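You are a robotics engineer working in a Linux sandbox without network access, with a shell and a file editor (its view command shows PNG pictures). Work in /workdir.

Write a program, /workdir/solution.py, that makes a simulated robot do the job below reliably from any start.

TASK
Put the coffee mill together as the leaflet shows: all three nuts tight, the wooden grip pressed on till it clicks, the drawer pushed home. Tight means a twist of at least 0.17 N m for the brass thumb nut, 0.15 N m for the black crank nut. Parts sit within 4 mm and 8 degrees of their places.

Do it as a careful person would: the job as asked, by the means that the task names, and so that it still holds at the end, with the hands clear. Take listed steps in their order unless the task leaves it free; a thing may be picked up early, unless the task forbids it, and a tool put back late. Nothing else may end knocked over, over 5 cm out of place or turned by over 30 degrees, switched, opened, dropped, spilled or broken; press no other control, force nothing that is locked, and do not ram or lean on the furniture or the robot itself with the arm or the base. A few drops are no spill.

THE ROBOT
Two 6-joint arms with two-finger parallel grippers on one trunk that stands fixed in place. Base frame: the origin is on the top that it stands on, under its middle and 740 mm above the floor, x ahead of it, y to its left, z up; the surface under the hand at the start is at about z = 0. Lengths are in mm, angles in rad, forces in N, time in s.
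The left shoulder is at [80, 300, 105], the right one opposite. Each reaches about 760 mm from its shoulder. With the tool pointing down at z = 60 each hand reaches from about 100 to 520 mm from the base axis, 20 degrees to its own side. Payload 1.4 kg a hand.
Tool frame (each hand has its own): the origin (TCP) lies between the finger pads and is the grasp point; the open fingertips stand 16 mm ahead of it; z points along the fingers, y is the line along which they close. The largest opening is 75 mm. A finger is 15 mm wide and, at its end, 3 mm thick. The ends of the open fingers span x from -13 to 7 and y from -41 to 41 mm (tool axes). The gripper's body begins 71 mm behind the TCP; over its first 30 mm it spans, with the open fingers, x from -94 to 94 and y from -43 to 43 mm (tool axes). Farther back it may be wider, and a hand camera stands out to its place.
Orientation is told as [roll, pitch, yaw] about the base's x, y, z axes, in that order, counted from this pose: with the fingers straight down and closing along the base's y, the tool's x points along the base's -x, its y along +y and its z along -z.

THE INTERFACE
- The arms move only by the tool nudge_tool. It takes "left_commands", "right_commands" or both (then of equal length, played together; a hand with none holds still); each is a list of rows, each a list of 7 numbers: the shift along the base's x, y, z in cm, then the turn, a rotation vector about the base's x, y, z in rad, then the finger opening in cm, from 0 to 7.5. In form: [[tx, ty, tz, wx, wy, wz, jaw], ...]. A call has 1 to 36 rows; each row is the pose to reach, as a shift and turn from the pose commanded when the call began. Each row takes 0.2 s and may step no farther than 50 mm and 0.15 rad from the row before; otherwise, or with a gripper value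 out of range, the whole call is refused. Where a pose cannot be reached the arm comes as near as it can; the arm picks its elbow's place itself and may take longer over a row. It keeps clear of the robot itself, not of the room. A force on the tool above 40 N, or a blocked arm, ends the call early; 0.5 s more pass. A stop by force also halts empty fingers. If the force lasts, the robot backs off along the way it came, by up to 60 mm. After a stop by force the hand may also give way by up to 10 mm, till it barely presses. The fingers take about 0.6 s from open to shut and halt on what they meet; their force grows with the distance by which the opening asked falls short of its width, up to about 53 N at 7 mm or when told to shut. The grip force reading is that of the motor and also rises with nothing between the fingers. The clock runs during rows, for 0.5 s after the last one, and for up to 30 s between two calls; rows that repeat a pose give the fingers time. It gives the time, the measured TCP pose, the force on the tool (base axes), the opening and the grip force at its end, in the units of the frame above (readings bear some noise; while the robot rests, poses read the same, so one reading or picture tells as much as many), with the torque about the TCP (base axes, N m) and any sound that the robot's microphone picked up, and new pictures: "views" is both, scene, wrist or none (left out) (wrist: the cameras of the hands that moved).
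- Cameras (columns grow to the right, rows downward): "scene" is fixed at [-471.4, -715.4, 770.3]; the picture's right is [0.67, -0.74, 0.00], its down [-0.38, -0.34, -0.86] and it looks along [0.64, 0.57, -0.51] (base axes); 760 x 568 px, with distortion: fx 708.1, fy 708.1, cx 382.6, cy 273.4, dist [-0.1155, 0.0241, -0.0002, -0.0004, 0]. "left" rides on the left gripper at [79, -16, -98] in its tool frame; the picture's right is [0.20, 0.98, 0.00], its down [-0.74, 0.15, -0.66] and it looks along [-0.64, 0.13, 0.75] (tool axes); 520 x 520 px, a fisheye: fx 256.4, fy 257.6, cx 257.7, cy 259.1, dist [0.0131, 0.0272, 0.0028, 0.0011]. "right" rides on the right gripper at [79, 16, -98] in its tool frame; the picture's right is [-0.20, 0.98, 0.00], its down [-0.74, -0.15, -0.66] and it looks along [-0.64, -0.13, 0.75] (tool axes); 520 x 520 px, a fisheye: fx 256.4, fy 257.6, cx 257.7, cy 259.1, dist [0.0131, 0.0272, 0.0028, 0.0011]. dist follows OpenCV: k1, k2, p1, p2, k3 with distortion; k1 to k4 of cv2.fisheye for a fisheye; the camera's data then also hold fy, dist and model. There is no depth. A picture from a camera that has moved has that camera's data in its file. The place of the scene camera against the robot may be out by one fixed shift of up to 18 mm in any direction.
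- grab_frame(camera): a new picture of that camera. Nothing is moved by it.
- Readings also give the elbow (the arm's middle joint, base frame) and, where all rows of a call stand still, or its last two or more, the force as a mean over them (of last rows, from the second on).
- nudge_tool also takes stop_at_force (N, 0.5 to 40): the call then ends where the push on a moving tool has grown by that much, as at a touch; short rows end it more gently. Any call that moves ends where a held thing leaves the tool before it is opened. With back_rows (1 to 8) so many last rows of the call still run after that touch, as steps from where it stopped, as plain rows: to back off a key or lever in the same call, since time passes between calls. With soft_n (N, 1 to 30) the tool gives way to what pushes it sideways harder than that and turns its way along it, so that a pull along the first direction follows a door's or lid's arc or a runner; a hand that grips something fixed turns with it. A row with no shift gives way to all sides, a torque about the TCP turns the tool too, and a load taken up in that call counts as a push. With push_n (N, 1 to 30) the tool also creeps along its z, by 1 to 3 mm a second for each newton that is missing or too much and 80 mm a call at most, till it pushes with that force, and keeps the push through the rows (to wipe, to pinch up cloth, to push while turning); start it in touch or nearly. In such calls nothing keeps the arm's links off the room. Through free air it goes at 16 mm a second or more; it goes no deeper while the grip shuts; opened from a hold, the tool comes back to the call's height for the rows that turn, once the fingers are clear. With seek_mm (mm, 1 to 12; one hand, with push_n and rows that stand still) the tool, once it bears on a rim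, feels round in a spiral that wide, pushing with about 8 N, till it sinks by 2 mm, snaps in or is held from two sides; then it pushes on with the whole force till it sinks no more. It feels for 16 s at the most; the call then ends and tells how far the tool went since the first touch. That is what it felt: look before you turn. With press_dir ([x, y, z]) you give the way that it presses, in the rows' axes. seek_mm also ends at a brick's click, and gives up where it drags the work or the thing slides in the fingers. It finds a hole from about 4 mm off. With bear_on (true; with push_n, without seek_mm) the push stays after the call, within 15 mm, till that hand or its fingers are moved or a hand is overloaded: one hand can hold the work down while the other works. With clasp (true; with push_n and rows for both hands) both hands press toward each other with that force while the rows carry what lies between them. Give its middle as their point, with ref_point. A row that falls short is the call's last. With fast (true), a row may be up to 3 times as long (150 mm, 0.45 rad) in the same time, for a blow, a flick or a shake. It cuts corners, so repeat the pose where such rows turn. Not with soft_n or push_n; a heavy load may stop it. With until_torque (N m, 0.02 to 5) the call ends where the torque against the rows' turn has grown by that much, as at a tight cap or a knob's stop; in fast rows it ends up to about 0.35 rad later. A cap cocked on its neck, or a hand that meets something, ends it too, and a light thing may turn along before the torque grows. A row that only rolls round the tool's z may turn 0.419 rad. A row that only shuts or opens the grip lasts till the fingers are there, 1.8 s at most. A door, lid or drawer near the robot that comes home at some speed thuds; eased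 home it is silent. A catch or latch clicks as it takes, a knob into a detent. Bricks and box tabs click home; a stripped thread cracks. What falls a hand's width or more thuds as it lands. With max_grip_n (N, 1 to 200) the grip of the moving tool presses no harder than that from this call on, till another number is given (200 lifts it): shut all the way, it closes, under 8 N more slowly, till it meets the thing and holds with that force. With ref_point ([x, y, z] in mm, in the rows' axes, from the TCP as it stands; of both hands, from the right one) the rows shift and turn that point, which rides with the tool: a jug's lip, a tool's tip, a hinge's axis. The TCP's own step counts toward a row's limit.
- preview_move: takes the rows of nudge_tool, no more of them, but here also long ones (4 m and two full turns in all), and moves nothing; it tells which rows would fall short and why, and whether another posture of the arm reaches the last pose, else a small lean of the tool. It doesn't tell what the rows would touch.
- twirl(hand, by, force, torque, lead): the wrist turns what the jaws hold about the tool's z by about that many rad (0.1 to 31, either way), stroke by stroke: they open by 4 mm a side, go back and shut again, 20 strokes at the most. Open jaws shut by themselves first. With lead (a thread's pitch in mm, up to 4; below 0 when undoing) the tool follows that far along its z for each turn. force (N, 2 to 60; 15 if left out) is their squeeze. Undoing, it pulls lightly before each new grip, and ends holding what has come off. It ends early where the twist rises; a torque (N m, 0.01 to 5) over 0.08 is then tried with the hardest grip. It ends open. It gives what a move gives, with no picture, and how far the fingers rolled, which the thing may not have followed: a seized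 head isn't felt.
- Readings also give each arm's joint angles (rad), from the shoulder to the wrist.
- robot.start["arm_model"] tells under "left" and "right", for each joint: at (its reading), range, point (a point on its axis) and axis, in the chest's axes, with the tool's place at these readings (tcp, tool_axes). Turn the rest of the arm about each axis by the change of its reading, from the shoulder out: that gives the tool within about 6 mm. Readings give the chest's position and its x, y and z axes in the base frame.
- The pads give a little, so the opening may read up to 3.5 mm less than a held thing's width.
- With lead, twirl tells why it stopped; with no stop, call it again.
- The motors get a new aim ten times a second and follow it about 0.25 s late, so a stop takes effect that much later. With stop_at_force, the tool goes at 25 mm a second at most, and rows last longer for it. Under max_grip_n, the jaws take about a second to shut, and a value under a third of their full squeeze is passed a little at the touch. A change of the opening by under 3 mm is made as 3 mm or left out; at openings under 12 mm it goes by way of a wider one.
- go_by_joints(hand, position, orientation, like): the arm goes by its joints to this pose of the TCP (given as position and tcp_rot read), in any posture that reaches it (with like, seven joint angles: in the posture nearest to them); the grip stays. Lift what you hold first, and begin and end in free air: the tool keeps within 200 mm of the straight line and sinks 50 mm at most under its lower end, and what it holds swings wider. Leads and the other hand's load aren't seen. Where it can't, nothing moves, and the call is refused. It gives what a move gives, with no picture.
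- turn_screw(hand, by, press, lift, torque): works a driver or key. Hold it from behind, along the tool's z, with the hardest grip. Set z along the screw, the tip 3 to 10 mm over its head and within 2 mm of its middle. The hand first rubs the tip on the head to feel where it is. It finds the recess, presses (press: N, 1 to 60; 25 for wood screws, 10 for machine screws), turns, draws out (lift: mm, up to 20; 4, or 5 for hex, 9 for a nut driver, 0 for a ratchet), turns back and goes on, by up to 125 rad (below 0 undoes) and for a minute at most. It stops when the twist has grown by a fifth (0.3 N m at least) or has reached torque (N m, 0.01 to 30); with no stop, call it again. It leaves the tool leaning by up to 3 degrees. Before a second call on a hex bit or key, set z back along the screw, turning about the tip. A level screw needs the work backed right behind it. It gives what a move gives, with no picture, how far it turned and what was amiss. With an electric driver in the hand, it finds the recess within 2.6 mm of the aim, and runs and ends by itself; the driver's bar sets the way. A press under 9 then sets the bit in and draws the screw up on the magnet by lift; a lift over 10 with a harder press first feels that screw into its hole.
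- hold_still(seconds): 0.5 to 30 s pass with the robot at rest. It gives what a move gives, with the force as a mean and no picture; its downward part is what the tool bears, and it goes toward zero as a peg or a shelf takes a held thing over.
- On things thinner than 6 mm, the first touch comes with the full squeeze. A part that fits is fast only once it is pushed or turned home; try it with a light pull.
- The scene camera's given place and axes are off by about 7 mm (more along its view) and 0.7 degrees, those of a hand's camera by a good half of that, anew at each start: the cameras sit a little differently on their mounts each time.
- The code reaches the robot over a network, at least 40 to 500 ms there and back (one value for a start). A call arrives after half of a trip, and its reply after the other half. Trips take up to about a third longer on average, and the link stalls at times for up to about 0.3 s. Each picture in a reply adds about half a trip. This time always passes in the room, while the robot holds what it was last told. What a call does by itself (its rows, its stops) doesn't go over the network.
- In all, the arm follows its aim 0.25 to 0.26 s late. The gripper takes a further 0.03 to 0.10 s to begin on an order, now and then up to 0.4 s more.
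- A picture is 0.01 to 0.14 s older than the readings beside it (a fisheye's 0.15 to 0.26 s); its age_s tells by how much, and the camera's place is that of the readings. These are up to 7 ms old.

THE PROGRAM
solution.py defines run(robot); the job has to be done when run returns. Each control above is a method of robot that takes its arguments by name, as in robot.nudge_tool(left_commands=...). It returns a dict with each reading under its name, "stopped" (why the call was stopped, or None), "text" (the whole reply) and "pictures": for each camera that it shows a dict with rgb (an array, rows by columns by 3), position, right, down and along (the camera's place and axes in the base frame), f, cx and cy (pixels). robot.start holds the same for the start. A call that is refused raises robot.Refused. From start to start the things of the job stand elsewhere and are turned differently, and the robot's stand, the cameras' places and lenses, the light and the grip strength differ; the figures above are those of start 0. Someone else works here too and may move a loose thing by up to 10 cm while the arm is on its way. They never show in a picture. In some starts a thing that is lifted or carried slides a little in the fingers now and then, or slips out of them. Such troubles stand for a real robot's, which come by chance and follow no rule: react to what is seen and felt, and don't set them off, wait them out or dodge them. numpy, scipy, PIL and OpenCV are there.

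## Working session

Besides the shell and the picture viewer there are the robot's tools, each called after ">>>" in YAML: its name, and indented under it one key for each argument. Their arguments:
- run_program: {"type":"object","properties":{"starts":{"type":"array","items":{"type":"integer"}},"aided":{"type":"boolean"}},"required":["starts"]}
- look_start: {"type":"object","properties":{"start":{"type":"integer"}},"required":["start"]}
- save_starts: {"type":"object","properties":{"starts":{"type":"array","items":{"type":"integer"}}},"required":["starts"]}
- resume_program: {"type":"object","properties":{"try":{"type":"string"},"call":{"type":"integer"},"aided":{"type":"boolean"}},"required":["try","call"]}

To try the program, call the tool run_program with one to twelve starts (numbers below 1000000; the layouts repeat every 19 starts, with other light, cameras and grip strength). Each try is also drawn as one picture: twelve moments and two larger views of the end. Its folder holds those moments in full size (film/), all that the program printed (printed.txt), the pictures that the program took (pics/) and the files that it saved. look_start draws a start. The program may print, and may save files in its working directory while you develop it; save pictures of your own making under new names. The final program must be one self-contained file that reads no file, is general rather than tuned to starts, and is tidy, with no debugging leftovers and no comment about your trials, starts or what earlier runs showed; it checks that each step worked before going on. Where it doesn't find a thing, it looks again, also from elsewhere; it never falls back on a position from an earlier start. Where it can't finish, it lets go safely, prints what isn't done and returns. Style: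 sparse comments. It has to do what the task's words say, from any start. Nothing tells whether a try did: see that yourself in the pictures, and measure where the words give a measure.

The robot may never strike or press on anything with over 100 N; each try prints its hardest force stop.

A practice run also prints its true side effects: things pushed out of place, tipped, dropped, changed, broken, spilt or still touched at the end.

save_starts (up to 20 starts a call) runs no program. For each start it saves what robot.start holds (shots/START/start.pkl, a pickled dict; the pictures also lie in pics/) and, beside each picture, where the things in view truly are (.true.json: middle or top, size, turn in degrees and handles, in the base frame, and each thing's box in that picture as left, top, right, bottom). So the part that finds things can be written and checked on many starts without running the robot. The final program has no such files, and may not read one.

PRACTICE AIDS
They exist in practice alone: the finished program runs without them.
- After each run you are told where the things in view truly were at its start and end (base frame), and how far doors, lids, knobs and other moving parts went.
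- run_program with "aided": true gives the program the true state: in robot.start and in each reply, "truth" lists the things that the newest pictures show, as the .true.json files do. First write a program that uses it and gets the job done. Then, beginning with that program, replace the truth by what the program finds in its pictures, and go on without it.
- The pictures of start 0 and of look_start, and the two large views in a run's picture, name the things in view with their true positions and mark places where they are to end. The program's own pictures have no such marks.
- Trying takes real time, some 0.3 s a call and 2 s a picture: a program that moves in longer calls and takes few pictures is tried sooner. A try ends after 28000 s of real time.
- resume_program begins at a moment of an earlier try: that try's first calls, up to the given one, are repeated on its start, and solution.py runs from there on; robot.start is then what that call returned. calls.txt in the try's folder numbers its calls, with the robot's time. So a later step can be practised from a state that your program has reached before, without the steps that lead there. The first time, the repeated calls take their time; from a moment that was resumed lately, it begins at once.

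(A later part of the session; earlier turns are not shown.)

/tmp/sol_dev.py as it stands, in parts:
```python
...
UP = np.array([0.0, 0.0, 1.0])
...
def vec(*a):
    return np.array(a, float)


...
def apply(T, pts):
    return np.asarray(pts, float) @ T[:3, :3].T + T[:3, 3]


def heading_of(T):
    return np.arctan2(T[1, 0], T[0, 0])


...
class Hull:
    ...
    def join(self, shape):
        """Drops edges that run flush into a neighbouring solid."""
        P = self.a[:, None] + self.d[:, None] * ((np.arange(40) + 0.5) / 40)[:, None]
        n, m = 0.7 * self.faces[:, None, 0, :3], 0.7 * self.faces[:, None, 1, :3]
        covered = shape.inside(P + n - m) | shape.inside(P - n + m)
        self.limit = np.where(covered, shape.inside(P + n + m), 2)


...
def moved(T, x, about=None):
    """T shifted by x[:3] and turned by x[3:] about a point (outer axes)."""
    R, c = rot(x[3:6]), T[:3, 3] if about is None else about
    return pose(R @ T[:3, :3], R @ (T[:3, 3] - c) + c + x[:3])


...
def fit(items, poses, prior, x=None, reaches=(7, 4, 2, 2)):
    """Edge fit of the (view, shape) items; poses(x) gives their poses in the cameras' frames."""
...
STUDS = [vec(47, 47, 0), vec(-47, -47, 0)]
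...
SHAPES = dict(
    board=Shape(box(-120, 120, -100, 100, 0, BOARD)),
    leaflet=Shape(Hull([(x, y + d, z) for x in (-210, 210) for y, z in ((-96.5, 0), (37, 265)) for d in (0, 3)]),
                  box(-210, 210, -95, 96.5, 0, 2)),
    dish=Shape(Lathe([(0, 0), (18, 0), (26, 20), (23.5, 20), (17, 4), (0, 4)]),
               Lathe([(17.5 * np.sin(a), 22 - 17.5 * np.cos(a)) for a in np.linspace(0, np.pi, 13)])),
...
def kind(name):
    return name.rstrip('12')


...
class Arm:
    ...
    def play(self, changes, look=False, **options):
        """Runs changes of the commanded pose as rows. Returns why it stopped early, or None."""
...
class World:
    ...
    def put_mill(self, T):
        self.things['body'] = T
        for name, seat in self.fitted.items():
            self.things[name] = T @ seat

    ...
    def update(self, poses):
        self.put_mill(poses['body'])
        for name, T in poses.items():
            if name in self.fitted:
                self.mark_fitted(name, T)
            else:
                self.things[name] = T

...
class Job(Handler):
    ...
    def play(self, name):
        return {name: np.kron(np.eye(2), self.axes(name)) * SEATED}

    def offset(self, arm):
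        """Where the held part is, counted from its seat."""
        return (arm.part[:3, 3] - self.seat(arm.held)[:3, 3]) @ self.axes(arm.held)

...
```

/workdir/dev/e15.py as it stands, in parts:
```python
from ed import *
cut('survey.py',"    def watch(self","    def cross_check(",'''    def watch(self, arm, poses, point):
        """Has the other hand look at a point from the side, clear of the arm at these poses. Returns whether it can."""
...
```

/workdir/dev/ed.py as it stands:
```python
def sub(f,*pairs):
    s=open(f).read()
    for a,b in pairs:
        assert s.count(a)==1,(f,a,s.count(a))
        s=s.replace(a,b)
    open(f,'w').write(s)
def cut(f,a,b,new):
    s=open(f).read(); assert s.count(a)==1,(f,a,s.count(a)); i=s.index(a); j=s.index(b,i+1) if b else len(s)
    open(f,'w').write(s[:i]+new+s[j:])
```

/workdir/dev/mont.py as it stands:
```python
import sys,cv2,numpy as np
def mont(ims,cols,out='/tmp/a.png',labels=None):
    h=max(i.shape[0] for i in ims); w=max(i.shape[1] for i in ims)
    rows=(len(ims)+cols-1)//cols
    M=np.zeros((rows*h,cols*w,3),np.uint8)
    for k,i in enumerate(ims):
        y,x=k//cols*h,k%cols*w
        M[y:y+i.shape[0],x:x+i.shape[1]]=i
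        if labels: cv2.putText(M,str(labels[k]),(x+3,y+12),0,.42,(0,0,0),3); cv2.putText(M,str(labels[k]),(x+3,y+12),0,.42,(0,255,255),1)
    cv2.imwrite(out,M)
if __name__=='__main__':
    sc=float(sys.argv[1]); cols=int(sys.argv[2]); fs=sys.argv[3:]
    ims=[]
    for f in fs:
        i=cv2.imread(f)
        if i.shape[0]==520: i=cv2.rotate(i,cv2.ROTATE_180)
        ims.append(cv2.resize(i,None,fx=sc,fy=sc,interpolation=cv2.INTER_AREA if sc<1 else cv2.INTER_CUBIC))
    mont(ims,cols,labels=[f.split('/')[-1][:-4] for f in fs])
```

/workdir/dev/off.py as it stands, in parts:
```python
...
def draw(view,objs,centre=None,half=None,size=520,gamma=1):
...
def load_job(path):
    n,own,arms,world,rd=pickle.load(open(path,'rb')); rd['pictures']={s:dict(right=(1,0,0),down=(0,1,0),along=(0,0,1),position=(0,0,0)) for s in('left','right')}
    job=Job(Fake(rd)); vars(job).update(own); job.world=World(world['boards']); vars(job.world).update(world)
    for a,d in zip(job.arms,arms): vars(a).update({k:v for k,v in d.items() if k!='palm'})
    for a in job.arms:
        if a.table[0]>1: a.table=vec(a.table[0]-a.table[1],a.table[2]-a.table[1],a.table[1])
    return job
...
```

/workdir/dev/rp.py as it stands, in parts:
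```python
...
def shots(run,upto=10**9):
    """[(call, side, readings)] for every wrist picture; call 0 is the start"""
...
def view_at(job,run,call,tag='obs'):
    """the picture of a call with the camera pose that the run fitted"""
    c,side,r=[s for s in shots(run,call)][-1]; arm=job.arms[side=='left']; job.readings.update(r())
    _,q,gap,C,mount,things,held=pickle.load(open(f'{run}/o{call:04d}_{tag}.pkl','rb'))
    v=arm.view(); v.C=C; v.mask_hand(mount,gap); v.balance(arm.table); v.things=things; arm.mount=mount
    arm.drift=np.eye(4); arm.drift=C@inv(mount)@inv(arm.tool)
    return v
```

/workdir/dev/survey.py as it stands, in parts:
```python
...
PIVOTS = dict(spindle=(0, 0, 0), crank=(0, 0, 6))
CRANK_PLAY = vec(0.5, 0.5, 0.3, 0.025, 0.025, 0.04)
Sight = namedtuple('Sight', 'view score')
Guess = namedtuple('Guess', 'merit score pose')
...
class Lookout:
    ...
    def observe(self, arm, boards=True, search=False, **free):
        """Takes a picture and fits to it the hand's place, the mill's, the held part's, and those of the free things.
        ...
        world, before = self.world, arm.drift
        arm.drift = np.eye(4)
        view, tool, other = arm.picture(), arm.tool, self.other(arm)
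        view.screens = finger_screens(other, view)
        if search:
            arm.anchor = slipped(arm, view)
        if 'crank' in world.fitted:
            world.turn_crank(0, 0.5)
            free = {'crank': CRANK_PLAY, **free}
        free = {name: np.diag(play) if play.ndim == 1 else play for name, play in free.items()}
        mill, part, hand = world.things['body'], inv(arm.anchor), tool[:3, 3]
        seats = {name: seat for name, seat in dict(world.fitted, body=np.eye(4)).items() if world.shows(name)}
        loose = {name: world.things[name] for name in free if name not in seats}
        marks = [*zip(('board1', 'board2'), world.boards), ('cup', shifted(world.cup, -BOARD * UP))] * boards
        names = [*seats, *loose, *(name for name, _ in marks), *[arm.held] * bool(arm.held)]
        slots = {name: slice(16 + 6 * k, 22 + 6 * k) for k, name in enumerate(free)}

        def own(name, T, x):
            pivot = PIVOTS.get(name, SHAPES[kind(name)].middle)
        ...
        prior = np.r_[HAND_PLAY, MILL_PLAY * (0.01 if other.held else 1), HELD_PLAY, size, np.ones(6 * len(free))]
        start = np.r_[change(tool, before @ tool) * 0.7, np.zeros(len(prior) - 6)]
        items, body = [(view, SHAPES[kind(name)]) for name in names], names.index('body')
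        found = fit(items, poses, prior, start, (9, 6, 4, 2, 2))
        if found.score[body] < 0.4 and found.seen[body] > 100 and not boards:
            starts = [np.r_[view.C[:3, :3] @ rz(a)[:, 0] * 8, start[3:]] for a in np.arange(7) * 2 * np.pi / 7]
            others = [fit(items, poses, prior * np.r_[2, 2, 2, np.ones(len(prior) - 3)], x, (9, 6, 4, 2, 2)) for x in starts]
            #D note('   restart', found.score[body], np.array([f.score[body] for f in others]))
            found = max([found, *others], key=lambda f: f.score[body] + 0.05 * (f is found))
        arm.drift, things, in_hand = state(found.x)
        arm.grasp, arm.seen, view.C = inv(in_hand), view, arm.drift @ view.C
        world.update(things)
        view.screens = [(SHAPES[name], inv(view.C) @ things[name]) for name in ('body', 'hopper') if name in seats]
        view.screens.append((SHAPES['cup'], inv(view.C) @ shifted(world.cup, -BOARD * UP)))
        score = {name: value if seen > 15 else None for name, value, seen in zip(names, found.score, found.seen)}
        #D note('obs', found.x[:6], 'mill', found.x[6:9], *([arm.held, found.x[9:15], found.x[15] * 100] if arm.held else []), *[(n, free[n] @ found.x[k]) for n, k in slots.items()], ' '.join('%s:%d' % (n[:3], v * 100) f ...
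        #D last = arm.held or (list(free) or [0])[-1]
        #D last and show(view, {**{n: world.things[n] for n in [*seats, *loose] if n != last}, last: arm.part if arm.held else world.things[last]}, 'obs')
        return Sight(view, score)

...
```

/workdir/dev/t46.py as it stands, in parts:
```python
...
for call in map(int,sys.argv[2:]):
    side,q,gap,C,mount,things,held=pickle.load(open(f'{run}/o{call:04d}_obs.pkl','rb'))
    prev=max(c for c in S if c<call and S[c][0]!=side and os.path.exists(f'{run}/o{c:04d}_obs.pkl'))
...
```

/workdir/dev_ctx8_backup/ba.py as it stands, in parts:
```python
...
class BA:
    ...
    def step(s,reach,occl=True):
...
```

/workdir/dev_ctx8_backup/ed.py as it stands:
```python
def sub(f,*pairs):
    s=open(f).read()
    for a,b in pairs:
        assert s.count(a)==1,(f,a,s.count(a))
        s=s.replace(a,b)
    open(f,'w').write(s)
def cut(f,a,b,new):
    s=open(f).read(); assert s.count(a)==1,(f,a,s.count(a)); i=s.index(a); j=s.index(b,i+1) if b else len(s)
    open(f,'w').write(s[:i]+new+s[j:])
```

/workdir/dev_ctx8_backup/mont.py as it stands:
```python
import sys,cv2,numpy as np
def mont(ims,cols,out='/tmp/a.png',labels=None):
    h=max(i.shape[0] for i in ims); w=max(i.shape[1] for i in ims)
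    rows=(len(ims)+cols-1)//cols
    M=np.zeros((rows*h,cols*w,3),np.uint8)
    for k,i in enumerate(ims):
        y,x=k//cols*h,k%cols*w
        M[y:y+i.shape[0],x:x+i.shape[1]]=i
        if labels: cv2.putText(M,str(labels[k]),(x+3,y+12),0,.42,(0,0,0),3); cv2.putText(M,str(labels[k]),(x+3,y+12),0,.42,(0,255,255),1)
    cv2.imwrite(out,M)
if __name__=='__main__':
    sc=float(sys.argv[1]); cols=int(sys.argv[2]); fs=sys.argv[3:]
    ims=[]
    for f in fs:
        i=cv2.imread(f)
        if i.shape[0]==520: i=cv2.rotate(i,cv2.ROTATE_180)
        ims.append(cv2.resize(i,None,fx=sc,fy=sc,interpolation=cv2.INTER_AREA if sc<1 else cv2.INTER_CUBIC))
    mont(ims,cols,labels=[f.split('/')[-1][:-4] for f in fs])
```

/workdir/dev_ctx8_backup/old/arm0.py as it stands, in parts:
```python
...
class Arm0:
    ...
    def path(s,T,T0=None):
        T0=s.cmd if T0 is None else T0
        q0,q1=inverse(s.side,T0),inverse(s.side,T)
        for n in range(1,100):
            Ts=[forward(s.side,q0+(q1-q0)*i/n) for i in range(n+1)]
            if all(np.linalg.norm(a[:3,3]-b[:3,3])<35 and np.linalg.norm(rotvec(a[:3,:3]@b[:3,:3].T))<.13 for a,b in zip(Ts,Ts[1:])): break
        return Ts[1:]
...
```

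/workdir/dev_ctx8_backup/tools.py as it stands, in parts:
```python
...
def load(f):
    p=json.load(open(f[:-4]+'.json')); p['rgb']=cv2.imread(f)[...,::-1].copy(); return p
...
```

```bash
cd /workdir/dev; ./lg 044_start147 170 80 480 | grep -v "sink\|checkpoint\|  turn \|HELD UP" | awk '/peck|push on/{n++; if(n>6 && n%6) next} {print}' | cut -c1-170 | head -90
```

```text
[81] check hopper 0.52 [-0.37 1.08 0.67] 0.56 [([258 75 110] [84 136] 142 0)]
[81] ===== 4 first thumb nut
[83] locate nut1 [(0.46 2 1) (0.47 1.80 1) (0.47 1.80 1) (0.47 1.80 1)]
[83] plan nut1 left 4.34 8.90 10 [-1.85 0. 21.8 ]
[88] gripped nut1 23.80 24.30 [ 0.92 -3.22 -1.36][-0.5 -0.2 0. ]
[88] in hand [ 5.74 0.09 -2.2 ][-0.2 0.9 0.4] 0.28
[90] restart 0.32 [0.29 0.23 0.18 0.16 0.09 0.27 0.31]
[90] at mill 0.32
[91] watch right [ -26.46 -213.68 -2.08] [ 0.73 -0.04 -0.68]
[91] cross [0.52 0.51] [ 0.45 -0. -0.91][-0. -0.1 -0. ] -1
[92] restart 0.23 [0.07 0.18 0.2 0.18 0.1 0.23 0.25]
[92] at [ 0.59 0.83 13.4 ] 0.30 [4.40 -2.10 0.80] [([312 34 112] [102 122] 81 2)]
[93] peck 8.30 [0. 0.] [-0.12 0.72 6.12] None
[95] restart 0.22 [0.07 0.17 0.27 0.13 0.22 0.25 0.12]
[96] cross [0.41 0.47] [ 0.26 -0.08 -0.49][ 0.1 -0.2 -0.1] -0.55
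[96] at [-0.32 0.08 6.68] 0.57 [2.80 -3.70 2.80] [([311 33 105] [95 114] 82 0)]
[98] first stroke 2.40 None [1.86 1.33 6.31] [3.40 -2.60 4.80]
[101] check nut1 0.52 [ 0.64 -0.32 0.02] 1.30 [([311 33 104] [95 114] -54 0)]
[102] restart 0.39 [0.39 0.39 0.39 0.35 0.33 0.38 0.38]
[102] at mill 0.39
[103] restart 0.34 [0.34 0.41 0.32 0.26 0.24 0.36 0.35]
[103] tighten nut1 left 2.79 10 6.40
[106] turn 0 False None 2.77 [1.98 1.93 6.13] [0.10 1.50 0.40] 0.07 24
[111] turn 1 False stop16: the torque grew by the amount 1.40 [1.57 0.55 5.6 ] [3.50 -2.80 2.60] -0.07 24
[113] true [([311 33 103] [94 113] 72 0)]
[127] turn 4 False stop16: the torque grew by the amount 1.43 [ 1.73 -0.42 5.54] [0.10 0.60 -0.20] -0.07 24
[129] true [([311 33 103] [93 112] 129 0)]
[139] turn 6 False stop26: the held thing left the tool; 2.77 [-17.15 -11.29 2.85] [-0.80 -0.20 0.30] 0.02 0
[141] true [([310 33 102] [93 112] -29 0)]
[151] turn 8 False stop26: the held thing left the tool; 2.77 [-15.87 -11.87 1.48] [0 -0.90 0.80] 0 0
[153] true [([311 33 102] [92 111] 154 0)]
[163] turn 10 False stop26: the held thing left the tool; 2.76 [-16.14 -11.75 1.37] [-0.10 -1 0.70] -0.05 0
[165] true [([310 33 101] [92 111] 2 0)]
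[175] turn 12 False stop26: the held thing left the tool; 2.78 [-16.24 -12.06 1.5 ] [-0.20 0.20 -0.10] -0.06 0
[177] true [([310 33 101] [91 110] 160 0)]
[187] turn 14 False stop26: the held thing left the tool; 2.75 [-15.72 -11.31 1.21] [-0.90 -0.90 1.20] 0.02 0
[189] true [([310 33 100] [91 110] -4 0)]
[199] turn 16 False stop26: the held thing left the tool; 2.74 [-15.81 -11.81 1.19] [-1.30 -0.50 1.10] -0.05 0
[201] true [([310 32 100] [90 109] -178 0)]
[211] turn 18 False stop26: the held thing left the tool; 2.74 [-16.88 -12.28 1.07] [-2.10 1.70 0.90] -0.02 0
[213] true [([310 32 99] [90 109] 11 0)]
[222] TROUBLE the fingers missed the thumb nut
[227] check nut1 0.49 [ 0.12 -0.67 -1. ] 2.16 [([310 32 99] [90 109] -27 0)]
[228] restart 0.35 [0.36 0.38 0.36 0.35 0.35 0.35 0.35]
[228] at mill 0.35
[229] restart 0.38 [0.38 0.42 0.35 0.29 0.28 0.39 0.38]
[229] tighten nut1 left 2.79 10 1.86
[232] turn 0 False None 2.77 [2.83 2.99 1.26] [-0.30 2 0.20] 0.04 24
[237] turn 1 False stop19: the torque grew by the amount 1.93 [1.52 4.17 1.31] [-0.40 0.70 -0.20] -0.10 24
[239] true [([310 32 98] [89 108] 71 0)]
[242] turn 2 True stop12: the torque grew by the amount 0.25 [-1.28 1.98 0.44] [0.20 -0.10 0.10] 0.04 23.80
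[244] true [([310 32 98] [89 108] 56 0)]
[247] turn 3 True stop5: the torque grew by the amount 0.07 [-1.07 1.04 1.05] [0.20 0.50 -0.90] 0.03 23.60
[249] restart 0.34 [0.27 0.37 0.37 0.35 0.35 0.34 0.35]
[249] check nut1 0.59 [-0.45 -0.49 0.97] 1.13 [([310 32 98] [89 108] 56 0)]
[249] ===== 5 second thumb nut
[251] locate nut2 [(0.50 2.10 1) (0.50 2.10 1) (0.40 1.80 178) (0.40 1.80 178)]
[251] plan nut2 right 5.28 19.81 20 [-3.32 0. 24.5 ]
[252] guesses nut [2.14 2.13 0.74][41.2 32.4 20.5]
[256] gripped nut2 23.80 24.30 [ 1.16 -0.14 -2.08][ 0.2 -0.1 -0.3]
[256] in hand [ 1.5 0.01 -2.91][-0.1 -1.2 -0.5] 1.27
[258] restart 0.08 [0.23 0.21 0.19 0.04 0.06 0.03 0.25]
[258] at mill 0.25
[259] restart 0.19 [0.19 0.22 0.16 0.07 0.07 0.09 0.23]
[259] at [ 0.17 4.18 11.45] 1.27 [-2.10 -6.20 -2.80] [([310 32 98] [89 108] 56 0) ([205 128 110] [100 120] 120 177)]
[260] peck 8.30 [0. 0.] [-1.18 -0.04 7.48] None
[262] restart 0.24 [0.07 0.04 0.19 0.05 0.04 0.21 0.36]
[262] at [-1.24 -2. 5.06] 2.25 [2 2.90 8.60] [([310 32 98] [89 108] 56 0) ([204 124 106] [96 117] 120 178)]
[263] first stroke 1.80 None [1.72 5.18 3.51] [0.20 -5 2]
[266] check nut2 0.14 [ 0.05 -0.55 -1.35] 1.44 [([310 32 98] [89 108] 56 0) ([219 125 99] [82 116] 24 142)]
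[268] check nut2 0.11 [ 0.78 0.36 -1.57] 1.08 [([310 32 98] [89 108] 56 0) ([219 125 99] [82 116] 24 142)]
[270] check nut2 0.20 [-0.08 -0.15 -9.42] 0.83 [([310 32 98] [89 108] 56 0) ([219 125 99] [82 116] 24 142)]
[270] guesses nut [-1.26 -1.73 -2.38 -2.39]
[270] TROUBLE the thumb nut does not sit in its place
[273] locate nut2 [(0.40 1.50 56) (0.40 1.50 53) (0.40 1.50 56) (0.40 1.40 53)]
[273] plan nut2 left 5.95 36.19 20 [-2.67 0. 21.54]
[274] guesses nut [1.07 1.02 0.32][ 2.5 -5.5 -6.9]
[278] gripped nut2 26.40 24.30 [ 0.66 -1.34 -1.35][ 0.2 -0.1 -0.1]
[278] in hand [0.33 1.51 0.27][-3.9 -4.3 1. ] -1.68
[280] at mill 0.60
[281] watch right [ -74.2 -203.44 -0.85] [ 0.78 0.01 -0.62]
[281] cross [0.29 0.26] [ 0.02 -0.41 0.02][ 0.2 -0.4 -0.1] -0.04
[282] at [-1.23 -0.17 13.42] 0.73 [-0.10 -0.90 1.10] [([310 32 98] [89 108] 56 0) ([205 114 114] [96 132] -88 101)]
[283] peck 8.30 [0. 0.] [-0.64 1.79 9.03] None
[285] cross [0.25 0.28] [-1.32 -0.15 1.86][ 0.1 -1.7 0.1] 2.24
[285] at [ 0.19 0.85 10.17] 1.26 [-1 -0.20 12.90] [([310 32 98] [89 108] 56 0) ([206 116 110] [92 128] -87 100)]
[286] peck 8.30 [0. 0.] [-0.09 0.15 10.63] STOP
[288] cross [0.29 0.21] [-1.43 0.02 3.45][ 0.3 -1. -0.1] 3.62
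[288] at [ 1.43 1.37 10.6 ] 0.77 [-0.50 1.10 2] [([310 32 98] [89 108] 56 0) ([207 116 110] [92 128] -90 101)]
[289] peck 8.30 [0. 0.] [ 3.54 0.13 10.14] STOP
```

```bash
cd /workdir/runs/044_start147; sed -n '130,146p' trace.txt | cut -c1-260; python ../../dev/mont.py 0.8 4 o0090_obs_nut1.png o0251_locate_nut2.png o0252_obs_nut2.png o0256_obs_nut2.png o0258_obs_nut2.png o0273_locate_nut2.png o0278_obs_nut2.png o0280_obs_nut2.png; grep "nut" log.txt | head -3
```

```text
130 nudge_tool left (13, [0.31, 0.04, -0.09, -0.06, -0.0, 1.41, 3.83]) {'views': 'none'} [310.5, 32.1, 106.0] [1.9, -0.2, -0.9] [-0.03, 0.07, -0.07] 38.0 None {}
131 nudge_tool left (1, [-0.26, -0.48, 0.07, -0.01, 0.01, 0.01, 3.83]) {'views': 'none', 'stop_at_force': 22} [310.2, 31.2, 106.8] [2.1, 0.9, -1.3] [-0.02, 0.03, -0.13] 38.0 None {}
132 nudge_tool left (2, [0.0, 0.0, 0.0, 0.0, 0.0, 0.0, 0.0]) {'views': 'none', 'max_grip_n': 60} [316.0, 30.2, 107.7] [3.1, 1.6, -0.4] [-0.16, -0.03, -0.06] 23.2 None {}
133 nudge_tool left (36, [-0.29, -0.61, -0.1, 0.02, 0.0, -1.0, 0.0]) {'views': 'none', 'until_torque': 0.3} [311.0, 24.8, 107.4] [0.9, 6.5, 0.7] [-0.33, 0.05, 0.06] 23.2 None {}
134 nudge_tool left (4, [-0.06, -0.03, 0.02, 0.0, -0.0, -0.11, 0.0]) {'views': 'none', 'until_torque': 0.3} [310.2, 24.6, 107.4] [6.1, -0.5, 1.6] [-0.23, 0.16, 0.05] 23.2 None {}
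135 nudge_tool left (2, [0.0, 0.0, 0.0, 0.0, 0.0, 0.0, 3.83]) {'views': 'none'} [304.8, 21.4, 107.1] [-0.2, 1.4, -1.9] [-0.05, -0.01, -0.01] 38.4 None {}
136 nudge_tool left (11, [0.35, 1.18, -0.02, -0.02, -0.01, 1.1, 3.83]) {'views': 'none'} [309.3, 32.2, 106.0] [2.6, -0.6, 0.5] [-0.01, 0.07, -0.11] 38.2 None {}
137 nudge_tool left (1, [0.02, -0.33, 0.03, -0.0, -0.0, 0.01, 3.83]) {'views': 'none', 'stop_at_force': 22} [309.8, 31.1, 106.7] [0.7, 3.2, -1.7] [0.0, 0.01, -0.09] 38.2 None {}
138 nudge_tool left (2, [0.0, 0.0, 0.0, 0.0, 0.0, 0.0, 0.0]) {'views': 'none', 'max_grip_n': 15} [314.8, 30.3, 107.6] [5.1, -2.2, 3.4] [0.11, 0.04, -0.07] 24.0 None {}
139 nudge_tool left (26, [-1.14, 0.33, -0.09, 0.09, 0.05, -2.8, 0.0]) {'views': 'none', 'until_torque': 0.14} [291.5, 26.6, 105.6] [-0.8, -0.2, 0.3] [0.02, 0.0, 0.02] 0.0 stopped in row 26 (left hand): the held thing left the tool; the commanded pose is now th
140 nudge_tool left (2, [0.0, 0.0, 0.0, 0.0, 0.0, 0.0, 3.83]) {'views': 'none'} [293.5, 24.0, 105.9] [2.2, -3.3, 1.6] [0.18, 0.02, 0.01] 37.8 None {}
141 nudge_tool left (2, [0.0, 0.0, 0.0, 0.0, 0.0, 0.0, 3.83]) {'views': 'wrist'} [293.5, 24.0, 105.9] [0.9, -4.3, 1.4] [0.17, 0.01, 0.01] 37.8 None {}
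142 nudge_tool left (26, [1.56, 0.81, 0.09, -0.08, 0.0, 2.78, 3.83]) {'views': 'none'} [311.2, 33.2, 105.4] [1.8, -0.2, -0.2] [0.01, 0.05, -0.08] 38.0 None {}
143 nudge_tool left (1, [-0.17, -0.43, 0.12, 0.01, 0.01, 0.02, 3.83]) {'views': 'none', 'stop_at_force': 22} [309.0, 30.6, 108.2] [-1.1, 3.6, -1.2] [0.0, 0.08, -0.05] 38.0 None {}
144 nudge_tool left (2, [0.0, 0.0, 0.0, 0.0, 0.0, 0.0, 0.0]) {'views': 'none', 'max_grip_n': 60} [309.1, 28.8, 108.4] [-2.3, 3.7, -0.4] [-0.08, -0.04, -0.04] 23.6 None {}
145 nudge_tool left (36, [-0.2, -0.28, 0.04, 0.02, 0.01, -0.99, 0.0]) {'views': 'none', 'until_torque': 0.3} [305.2, 30.5, 108.9] [2.8, -0.7, 2.0] [-0.23, 0.15, 0.06] 23.6 None {}
146 nudge_tool left (4, [-0.03, 0.05, 0.0, 0.0, 0.0, -0.11, 0.0]) {'views': 'none', 'until_torque': 0.3} [305.0, 30.9, 108.7] [1.4, 2.3, 0.0] [-0.32, 0.24, 0.06] 23.6 None {}
[22] nut1 (0.54 [217.23 -93.28  17.19] 0.18)
[22] nut2 (0.39 [ 425.38 -173.39    8.48] 178.52)
[81] ===== 4 first thumb nut
```

View /tmp/a.png

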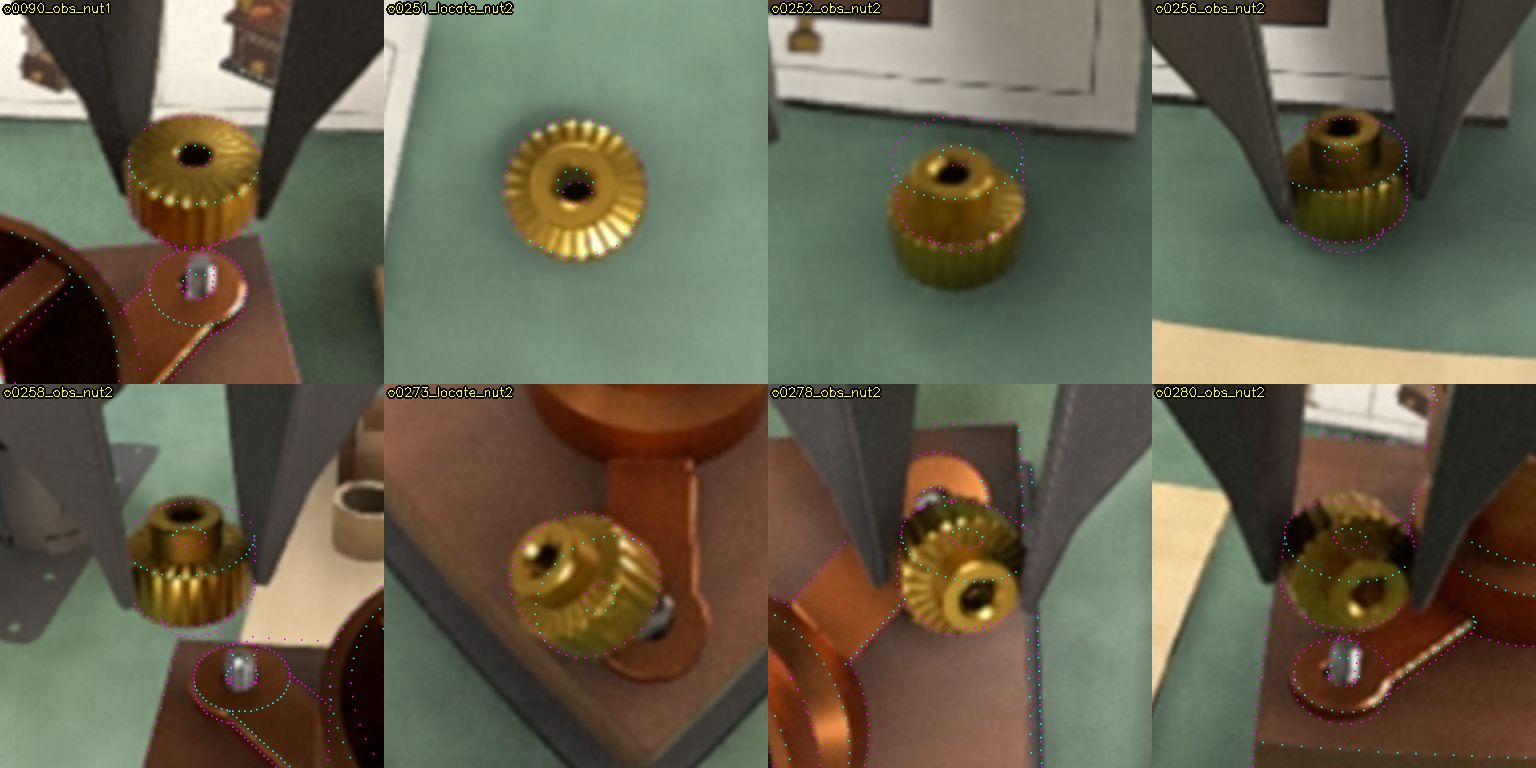

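```bash
cd /workdir/dev; cat > t48.py <<'E'
"""full overlay of a run's fit: t48 RUN call.."""
from rp import *
run='../runs/'+sys.argv[1]; ims=[]
for call in map(int,sys.argv[2:]):
    job=load_job([f for f in sorted(glob.glob(run+'/state_*.pkl')) if int(f.split('state_')[1][:4])<=call][-1])
    v=view_at(job,run,call); w=job.world
    ims.append(draw(v,[(SHAPES[kind(n)],T) for n,T in v.things.items()]+[(SHAPES['board'],T) for T in w.boards],size=1000,gamma=0.7)[280:])
cv2.imwrite('/tmp/a.png',np.vstack([np.hstack(ims[k:k+2]) for k in range(0,len(ims),2)]))
E
./py t48.py 044_start147 90 258; OBS=1 ./lg 044_start147 200 23 104 | grep obs | cut -c1-190 | sed 's/(crank[^)]*)//' | tail -22; grep -h "body" ../runs/044_start147/log.txt | head -3
```

```text
[58] obs [-2.02 -0.3 -2.04][ 0.1 -0.2 -0.6] mill [-0.63 -0.32 -0.01] rin:52 spi:40 bod:60 boa:74 boa:61
[59] obs [ 0.19 -0.69 -0.78][ 0.1 -0.1 -0.5] mill [ 0.39 -1.33 0.01] rin:40 spi:32 bod:57 boa:53 boa:48 cup:45
[60] obs [-0.31 0.3 -0.46][-0.2 -0. 0.5] mill [0. 0. 0.] boa:81
[61] obs [ 0.56 1.12 -1.31][-0.3 0.1 -0.1] mill [ 0.94 0.62 -0. ] (hopper [ 0.5 -0.38 -0.76][-0. 0.6 0.3]) hop:50 boa:65 cup:59
[64] obs [-0.02 -0.28 -1.19][ 0. -0.1 0.1] mill [0. 0. 0.] (hopper [ 0.29 0.09 -0.44][ 0. 0.3 -0.2]) hop:53 boa:54 cup:69
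[66] obs [ 0.35 -0.02 0.08][ 0.3 0.5 -0. ] mill [-0.78 0.05 0.01] hopper [-0.13 0.07 0.05][-0.1 0. 0.1] 0.06 rin:47 spi:38 bod:55 hop:54
[68] obs [-3.32 -4.66 -0.64][-0.2 0. 1. ] mill [ 0. 0. -0.] (hopper [-0.46 -0.85 -0.15][ 0.2 -0.6 0.4]) rin:35 spi:47 bod:53 hop:52
[69] obs [-0.25 -0.1 -0.02][ 0.4 0.2 -0. ] mill [0.56 0.22 0. ] hopper [ 0.05 0.07 -0.1 ][ 0.3 -0. 0.1] -0.05 rin:44 spi:15 bod:56 hop:53
[72] obs [ 0.07 0.14 -0.27][0.3 0.1 0. ] mill [-0.16 -0.31 -0. ] hopper [ 0.06 0.08 -0.04][0.2 0.1 0. ] -0.02 rin:35 spi:28 bod:61 hop:54
[78] obs [ 0.13 -0.15 0.07][ 0.1 0.3 -0. ] mill [-0.3 0.35 0. ] hopper [ 0.16 0.06 -0.18][ 0.2 0.2 -0.1] -0.11 spi:31 bod:60 hop:54
[81] obs [ 0.1 -0.34 0.51][ 0. 0.1 -0. ] mill [-0.22 0.77 0. ] (hopper [-0.15 0.95 0.67][0.3 0.5 0.1]) spi:29 hop:52 bod:63
[83] obs [ 0.55 -0.92 -0.25][-0.4 -0.6 0. ] mill [-0.06 -1.36 -0.01] hop:52 bod:56 boa:80 boa:70
[85] obs [-3.2 3.91 -2.51][ 0.5 0.1 -0.8] mill [ 1.08 1.71 -0. ] (nut1 [-0.6 1.25 -0.03][ 0.2 0.1 -0.1]) bod:68 nut:52 boa:68
[88] obs [-1.98 2.29 -2.96][ 0.3 -0.2 -0.6] mill [ 0.55 -0.51 -0.01] (nut1 [0.46 0.25 0.24][ 0. -0.4 -0.1]) bod:53 nut:38 boa:66
[90] obs [ 0.18 0.5 -3.32][ 0.7 0.4 -0.1] mill [-0.4 -1.12 0.01] nut1 [ 0.28 0.09 -0.05][ 0.1 -0. 0. ] -1.37 spi:27 hop:48 bod:31 nut:54
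[91] obs [1.4 1.68 1.04][ 0.7 0.1 -0. ] mill [-0. -0. -0.] (nut1 [-0.25 -0.29 1.01][ 0.1 0. -0. ]) hop:58 bod:59 nut:49
[92] obs [ 0.47 0.14 -3.24][ 0.4 0.3 -0. ] mill [-1.06 -0.32 0. ] nut1 [ 0.17 -0.07 -0. ][ 0.1 -0.2 -0.1] -1.05 spi:29 hop:49 bod:22 nut:51
[95] obs [ 0.03 -0.25 -2.96][0.4 0.1 0. ] mill [-0.07 0.57 -0. ] nut1 [ 0.1 -0.12 0.03][ 0.3 -0. -0.2] -0.62 spi:28 hop:47 bod:22 nut:47
[96] obs [-0.45 2.62 1.44][0.7 0. 0.3] mill [ 0. -0. -0.] (nut1 [-0.51 0.1 0.28][ 0.3 -0.2 0. ]) hop:55 bod:59 nut:38
[101] obs [-0.19 -0.59 -2.41][ 0.4 -0.2 -0. ] mill [0.43 1.33 0. ] (nut1 [ 0.43 -0.32 0.02][-0. -1.3 -0. ]) spi:30 hop:51 nut:52 bod:46
[102] obs [ 0.14 0.74 -0.93][-0.2 0.2 -0. ] mill [-0.31 -1.67 -0. ] (nut1 [-0.09 -1.06 0.6 ][0.5 0.3 0. ]) spi:34 hop:52 nut:59 bod:38
[103] obs [0.55 0.92 8.34][-0.6 0.7 -0. ] mill [-0.31 -0.52 0. ] (nut1 [-0.05 -0.03 0.98][ 0.7 -1.7 -0. ]) spi:13 hop:10 nut:25 bod:40
```

View /tmp/a.png

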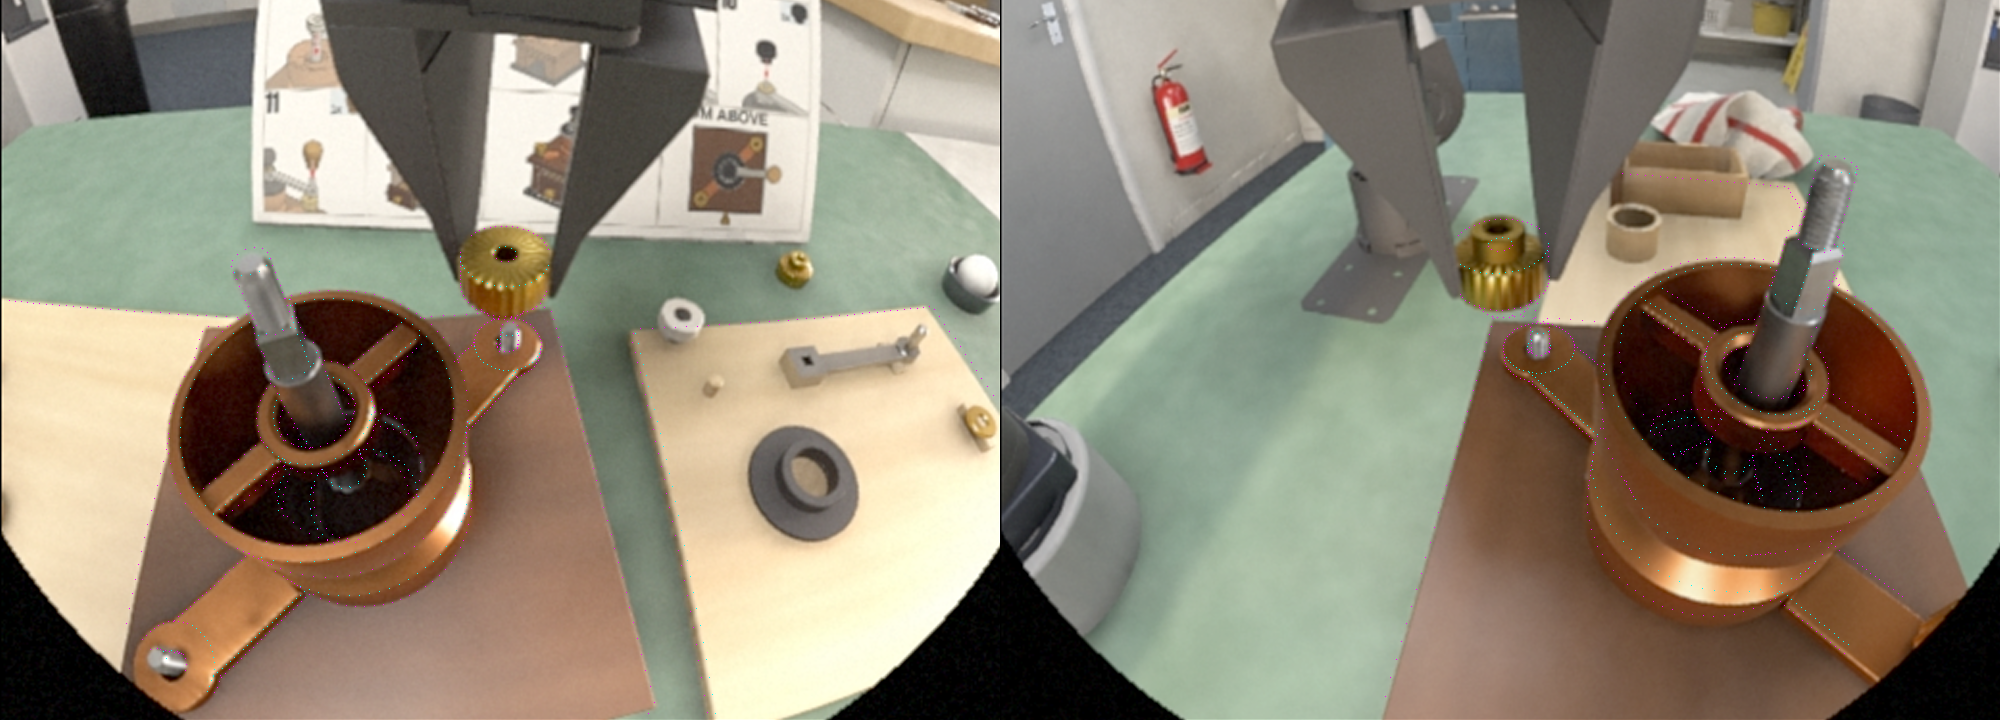

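```bash
cd /workdir/dev; cat > e18.py <<'E'
from ed import *
sub('survey.py',
("CRANK_PLAY = vec(0.5, 0.5, 0.3, 0.025, 0.025, 0.04)\n",
 "WOBBLE = dict(spindle=vec(0.2, 0.2, 0.3, 0.02, 0.02, 0.1), hopper=vec(0.5, 0.5, 0.3, 0.004, 0.004, 0.008),\n              crank=vec(0.5, 0.5, 0.3, 0.025, 0.025, 0.04))\n"),
("""            free = {'crank': CRANK_PLAY, **free}
        free = {name: np.diag(play) if play.ndim == 1 else play for name, play in free.items()}
""","""        loose_fits = [name for name in WOBBLE if name in world.fitted and (name == 'crank' or 'cover' not in world.fitted) and name not in free]
        free = {name: np.diag(play) if play.ndim == 1 else play for name, play in {**{n: WOBBLE[n] for n in loose_fits}, **free}.items()}
"""),
("""            found = max([found, *others], key=lambda f: f.score[body] + 0.05 * (f is found))
""","""            found = max([found, *others], key=lambda f: np.average(f.score, weights=f.seen ** 0.5) + 0.03 * (f is found))
"""),
("""        world.update(things)
""","""        world.update({name: T for name, T in things.items() if name == 'crank' or name not in loose_fits})
"""))
E
cp survey.py /tmp/survey_old.py; python e18.py; cat > t49.py <<'E'
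"""replay observe at the mill: t49 RUN step.. ; prints mean scores"""
from rp import *
import io,contextlib
for r in sys.argv[1].split(','):
  run='../runs/'+r; L=open(run+'/log.txt').read().splitlines()
  S={c:(side,rd) for c,side,rd in shots(run)}
  marks=[(int(l[1:l.index(']')]),int(l.split()[2])) for l in L if '=====' in l]+[(10**6,99)]
  for (a,k),(b,_) in zip(marks,marks[1:]):
    if str(k) not in sys.argv[2].split(','): continue
    calls=sorted({int(l[1:l.index(']')]) for l in L if a<int(l[1:l.index(']')] if l[0]=='[' else 0)<=b and ('  at [' in l or 'at mill' in l)})[:int(sys.argv[3])]
    for call in calls:
        if not os.path.exists(f'{run}/o{call:04d}_obs.pkl'): continue
        job=load_job(glob.glob(run+'/state_*step%d.pkl'%k)[0]); w=job.world
        side,q,gap,C,mount,things,held=pickle.load(open(f'{run}/o{call:04d}_obs.pkl','rb'))
        if not held: continue
        arm=job.arms[side=='left']; job.readings.update(S[call][1]()); arm.fresh=True; arm.mount=mount
        w.put_mill(things['body']); w.things.pop(held,None)
        arm.drift=np.eye(4); arm.held=held; arm.anchor=arm.grasp=inv(things[held])@C@inv(mount); arm.drift=C@inv(mount)@inv(arm.tool)
        o0=job.offset(arm); t=time.time(); s=job.observe(arm,False).score
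        tr=[l for l in L if l.startswith('[%d]    at '%call)]
        print(r[-3:],call,held,'was',o0,'now',job.offset(arm),' '.join('%s:%d'%(n[:3],100*v) for n,v in s.items() if v),'| old',[l for l in L if l.startswith('[%d] obs'%call)][0].split('bod:')[-1][:2],'%.1fs'%(time.time()-t))
E
./py t49.py 044_start147,044_start145,044_start149,044_start150 4,5,6 3
```

```text
147 90 nut1 was [-0.3   2.57 20.5 ] now [-0.54  3.03 21.23] spi:34 hop:49 bod:37 nut:53 | old 31 1.9s
147 92 nut1 was [ 0.59  0.83 13.4 ] now [ 1.5   1.37 14.  ] spi:34 hop:49 bod:37 nut:51 | old 22 2.0s
147 258 nut2 was [-8.51 -6.43 21.83] now [-7.97 -3.45 22.01] spi:35 hop:45 bod:33 nut:29 | old 25 2.1s
147 259 nut2 was [ 0.17  4.18 11.45] now [-0.23  4.49 12.06] spi:35 hop:45 bod:27 nut:28 | old 19 2.3s
147 262 nut2 was [-1.24 -2.    5.06] now [-0.67  0.46  8.15] spi:28 hop:43 bod:34 nut:19 | old 35 2.3s
145 88 nut1 was [ 0.16 -1.02 22.17] now [-1.01 -1.1  22.98] spi:26 hop:55 bod:45 nut:53 | old 36 0.3s
145 90 nut1 was [-0.21 -0.16 11.94] now [-1.06 -0.3  13.12] spi:24 hop:54 bod:41 nut:40 | old 35 0.3s
145 202 nut2 was [-2.89 -1.01 24.44] now [-2.86 -0.61 24.23] spi:36 hop:49 nut:59 bod:65 nut:55 | old 63 0.3s
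145 204 nut2 was [-0.69 -0.89 12.44] now [-0.63 -0.58 12.19] spi:41 hop:51 nut:54 bod:65 nut:48 | old 63 0.3s
145 311 bush was [ 0.35 -2.18 61.91] now [-0.44 -2.2  62.21] spi:17 hop:46 nut:48 nut:61 bod:57 bus:67 | old 54 0.3s
145 313 bush was [ 2.64 -0.09 53.78] now [ 1.9   0.09 54.08] spi:30 hop:50 nut:52 nut:60 bod:61 bus:73 | old 60 0.3s
145 318 bush was [ 2.39  0.84 31.03] now [ 1.78  0.59 31.23] spi:21 hop:57 nut:44 nut:43 bod:61 bus:79 | old 62 0.3s
149 117 nut1 was [-1.4   3.46 22.6 ] now [-2.34  2.92 22.9 ] spi:15 hop:50 bod:42 nut:63 | old 35 0.3s
149 119 nut1 was [ 2.09  0.07 13.93] now [ 1.22 -0.52 14.04] spi:15 hop:50 bod:39 nut:50 | old 32 2.3s
150 94 nut1 was [-5.   -1.63 19.72] now [-5.21 -1.83 19.98] spi:35 hop:46 bod:55 nut:60 | old 53 0.3s
150 96 nut1 was [-0.63  2.05 13.94] now [-0.87  2.11 14.04] spi:38 hop:47 bod:57 nut:54 | old 54 0.3s
150 242 nut2 was [-3.85  0.38 19.94] now [-4.71  0.74 20.96] spi:35 hop:46 nut:40 bod:36 nut:38 | old 36 2.2s
150 244 nut2 was [ 0.59  0.3  12.61] now [-0.1   0.58 14.59] spi:33 hop:46 bod:38 nut:41 | old 31 2.3s
150 330 bush was [-15.02   4.6   57.35] now [-14.51   4.18  57.67] spi:40 hop:59 nut:65 nut:53 bod:58 bus:67 | old 59 0.3s
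150 334 bush was [-0.51  1.08 27.56] now [-0.33  0.98 27.66] spi:21 hop:59 nut:59 nut:51 bod:64 bus:76 | old 69 0.3s
150 342 bush was [0.08 0.2  3.65] now [0.2  0.2  3.72] spi:32 hop:67 nut:56 nut:46 bod:63 bus:80 | old 70 0.3s
```

```bash
cd /workdir/dev; cat > t50.py <<'E'
from rp import *
for r,call in (('147',90),('147',258),('145',88),('149',117),('150',242),('145',202)):
    run='../runs/044_start'+r
    job=load_job([f for f in sorted(glob.glob(run+'/state_*.pkl')) if int(f.split('state_')[1][:4])<=call][-1])
    v=view_at(job,run,call); th=v.things; held=list(th)[-1]; stud=apply(th['body'],STUDS[int(held[3])-1]+UP*96)
    v.screens=[(SHAPES[n],inv(v.C)@th[n]) for n in ('hopper','spindle')]
    best=None; rng=np.random.default_rng(0)
    for k in range(12):
        f=fit([(v,SHAPES['body'])],lambda x:[inv(v.C)@moved(th['body'],x,stud)],[4,4,4,.02,.02,.02],rng.normal(size=6)*[2,2,2,.005,.005,.005]*(k>0),(9,6,4,2,2))
        if best is None or f.score[0]>best.score[0]: best=f
    B=moved(th['body'],best.x,stud); v.screens=[]
    H=B@inv(th['body'])@th['hopper']
    g=max((fit([(v,SHAPES['hopper'])],lambda x:[inv(v.C)@moved(H,x,apply(H,(0,0,50)))],[2,2,2,.02,.02,.02],rng.normal(size=6)*[1,1,1,0,0,0],(9,6,4,2,2)) for k in range(6)),key=lambda f:f.score[0])
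    print(r,call,'body alone',best.score,best.seen,best.x[:3],np.degrees(best.x[3:]),'| hopper',g.score,g.seen,g.x[:3],np.degrees(g.x[3:]),'cam',apply(inv(th['hopper']),v.C[:3,3]), 'seat',job.world.fitted['hopper'][:3,3],np.degrees(heading_of(job.world.fitted['hopper'])))
E
./py t50.py
```

```text
147 90 body alone [0.39] [208] [-0.49 -0.38 -0.32] [ 0.46 -0.5   0.36] | hopper [0.46] [759] [1.03 0.92 0.54] [ 0.06  0.53 -0.04] cam [ 15.73  54.83 133.74] seat [ 0.   0.  83.5] -134.57500523396092
147 258 body alone [0.39] [138] [-0.67 -0.96 -1.42] [ 0.05 -0.03  0.4 ] | hopper [0.42] [758] [-0.86 -2.44  2.22] [ 0.87 -0.71 -0.65] cam [-18.38  67.6  113.67] seat [ 0.   0.  83.5] -134.57500523396092
145 88 body alone [0.52] [247] [ 0.78 -0.21 -2.17] [ 1.93 -0.98  0.4 ] | hopper [0.52] [792] [0.1  1.75 1.3 ] [-1.75  1.07 -0.35] cam [ 14.35 -80.77 135.87] seat [-0.  -0.  83.5] 45.10610513101962
149 117 body alone [0.43] [195] [ 1.12  0.65 -0.59] [0.14 0.18 0.54] | hopper [0.48] [809] [-0.94 -0.19  0.62] [-0.35 -0.22 -0.77] cam [  8.17  74.07 132.46] seat [ 0.   0.  83.5] -134.371892641716
150 242 body alone [0.38] [207] [ 0.48 -0.85 -1.96] [1.17 1.32 0.47] | hopper [0.42] [700] [-0.43  1.39  1.46] [-0.87 -0.04 -0.27] cam [ 24.88  37.98 128.22] seat [ 0.   0.  83.5] 44.438417969811304
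145 202 body alone [0.6] [367] [-0.16 -0.45  0.25] [ 0.38 -0.11  0.19] | hopper [0.47] [610] [-0.1   0.37 -0.  ] [ 0.    0.8  -0.06] cam [ -97.18 -109.85  117.08] seat [ 0.  -0.  83.5] 45.10610513101964
```

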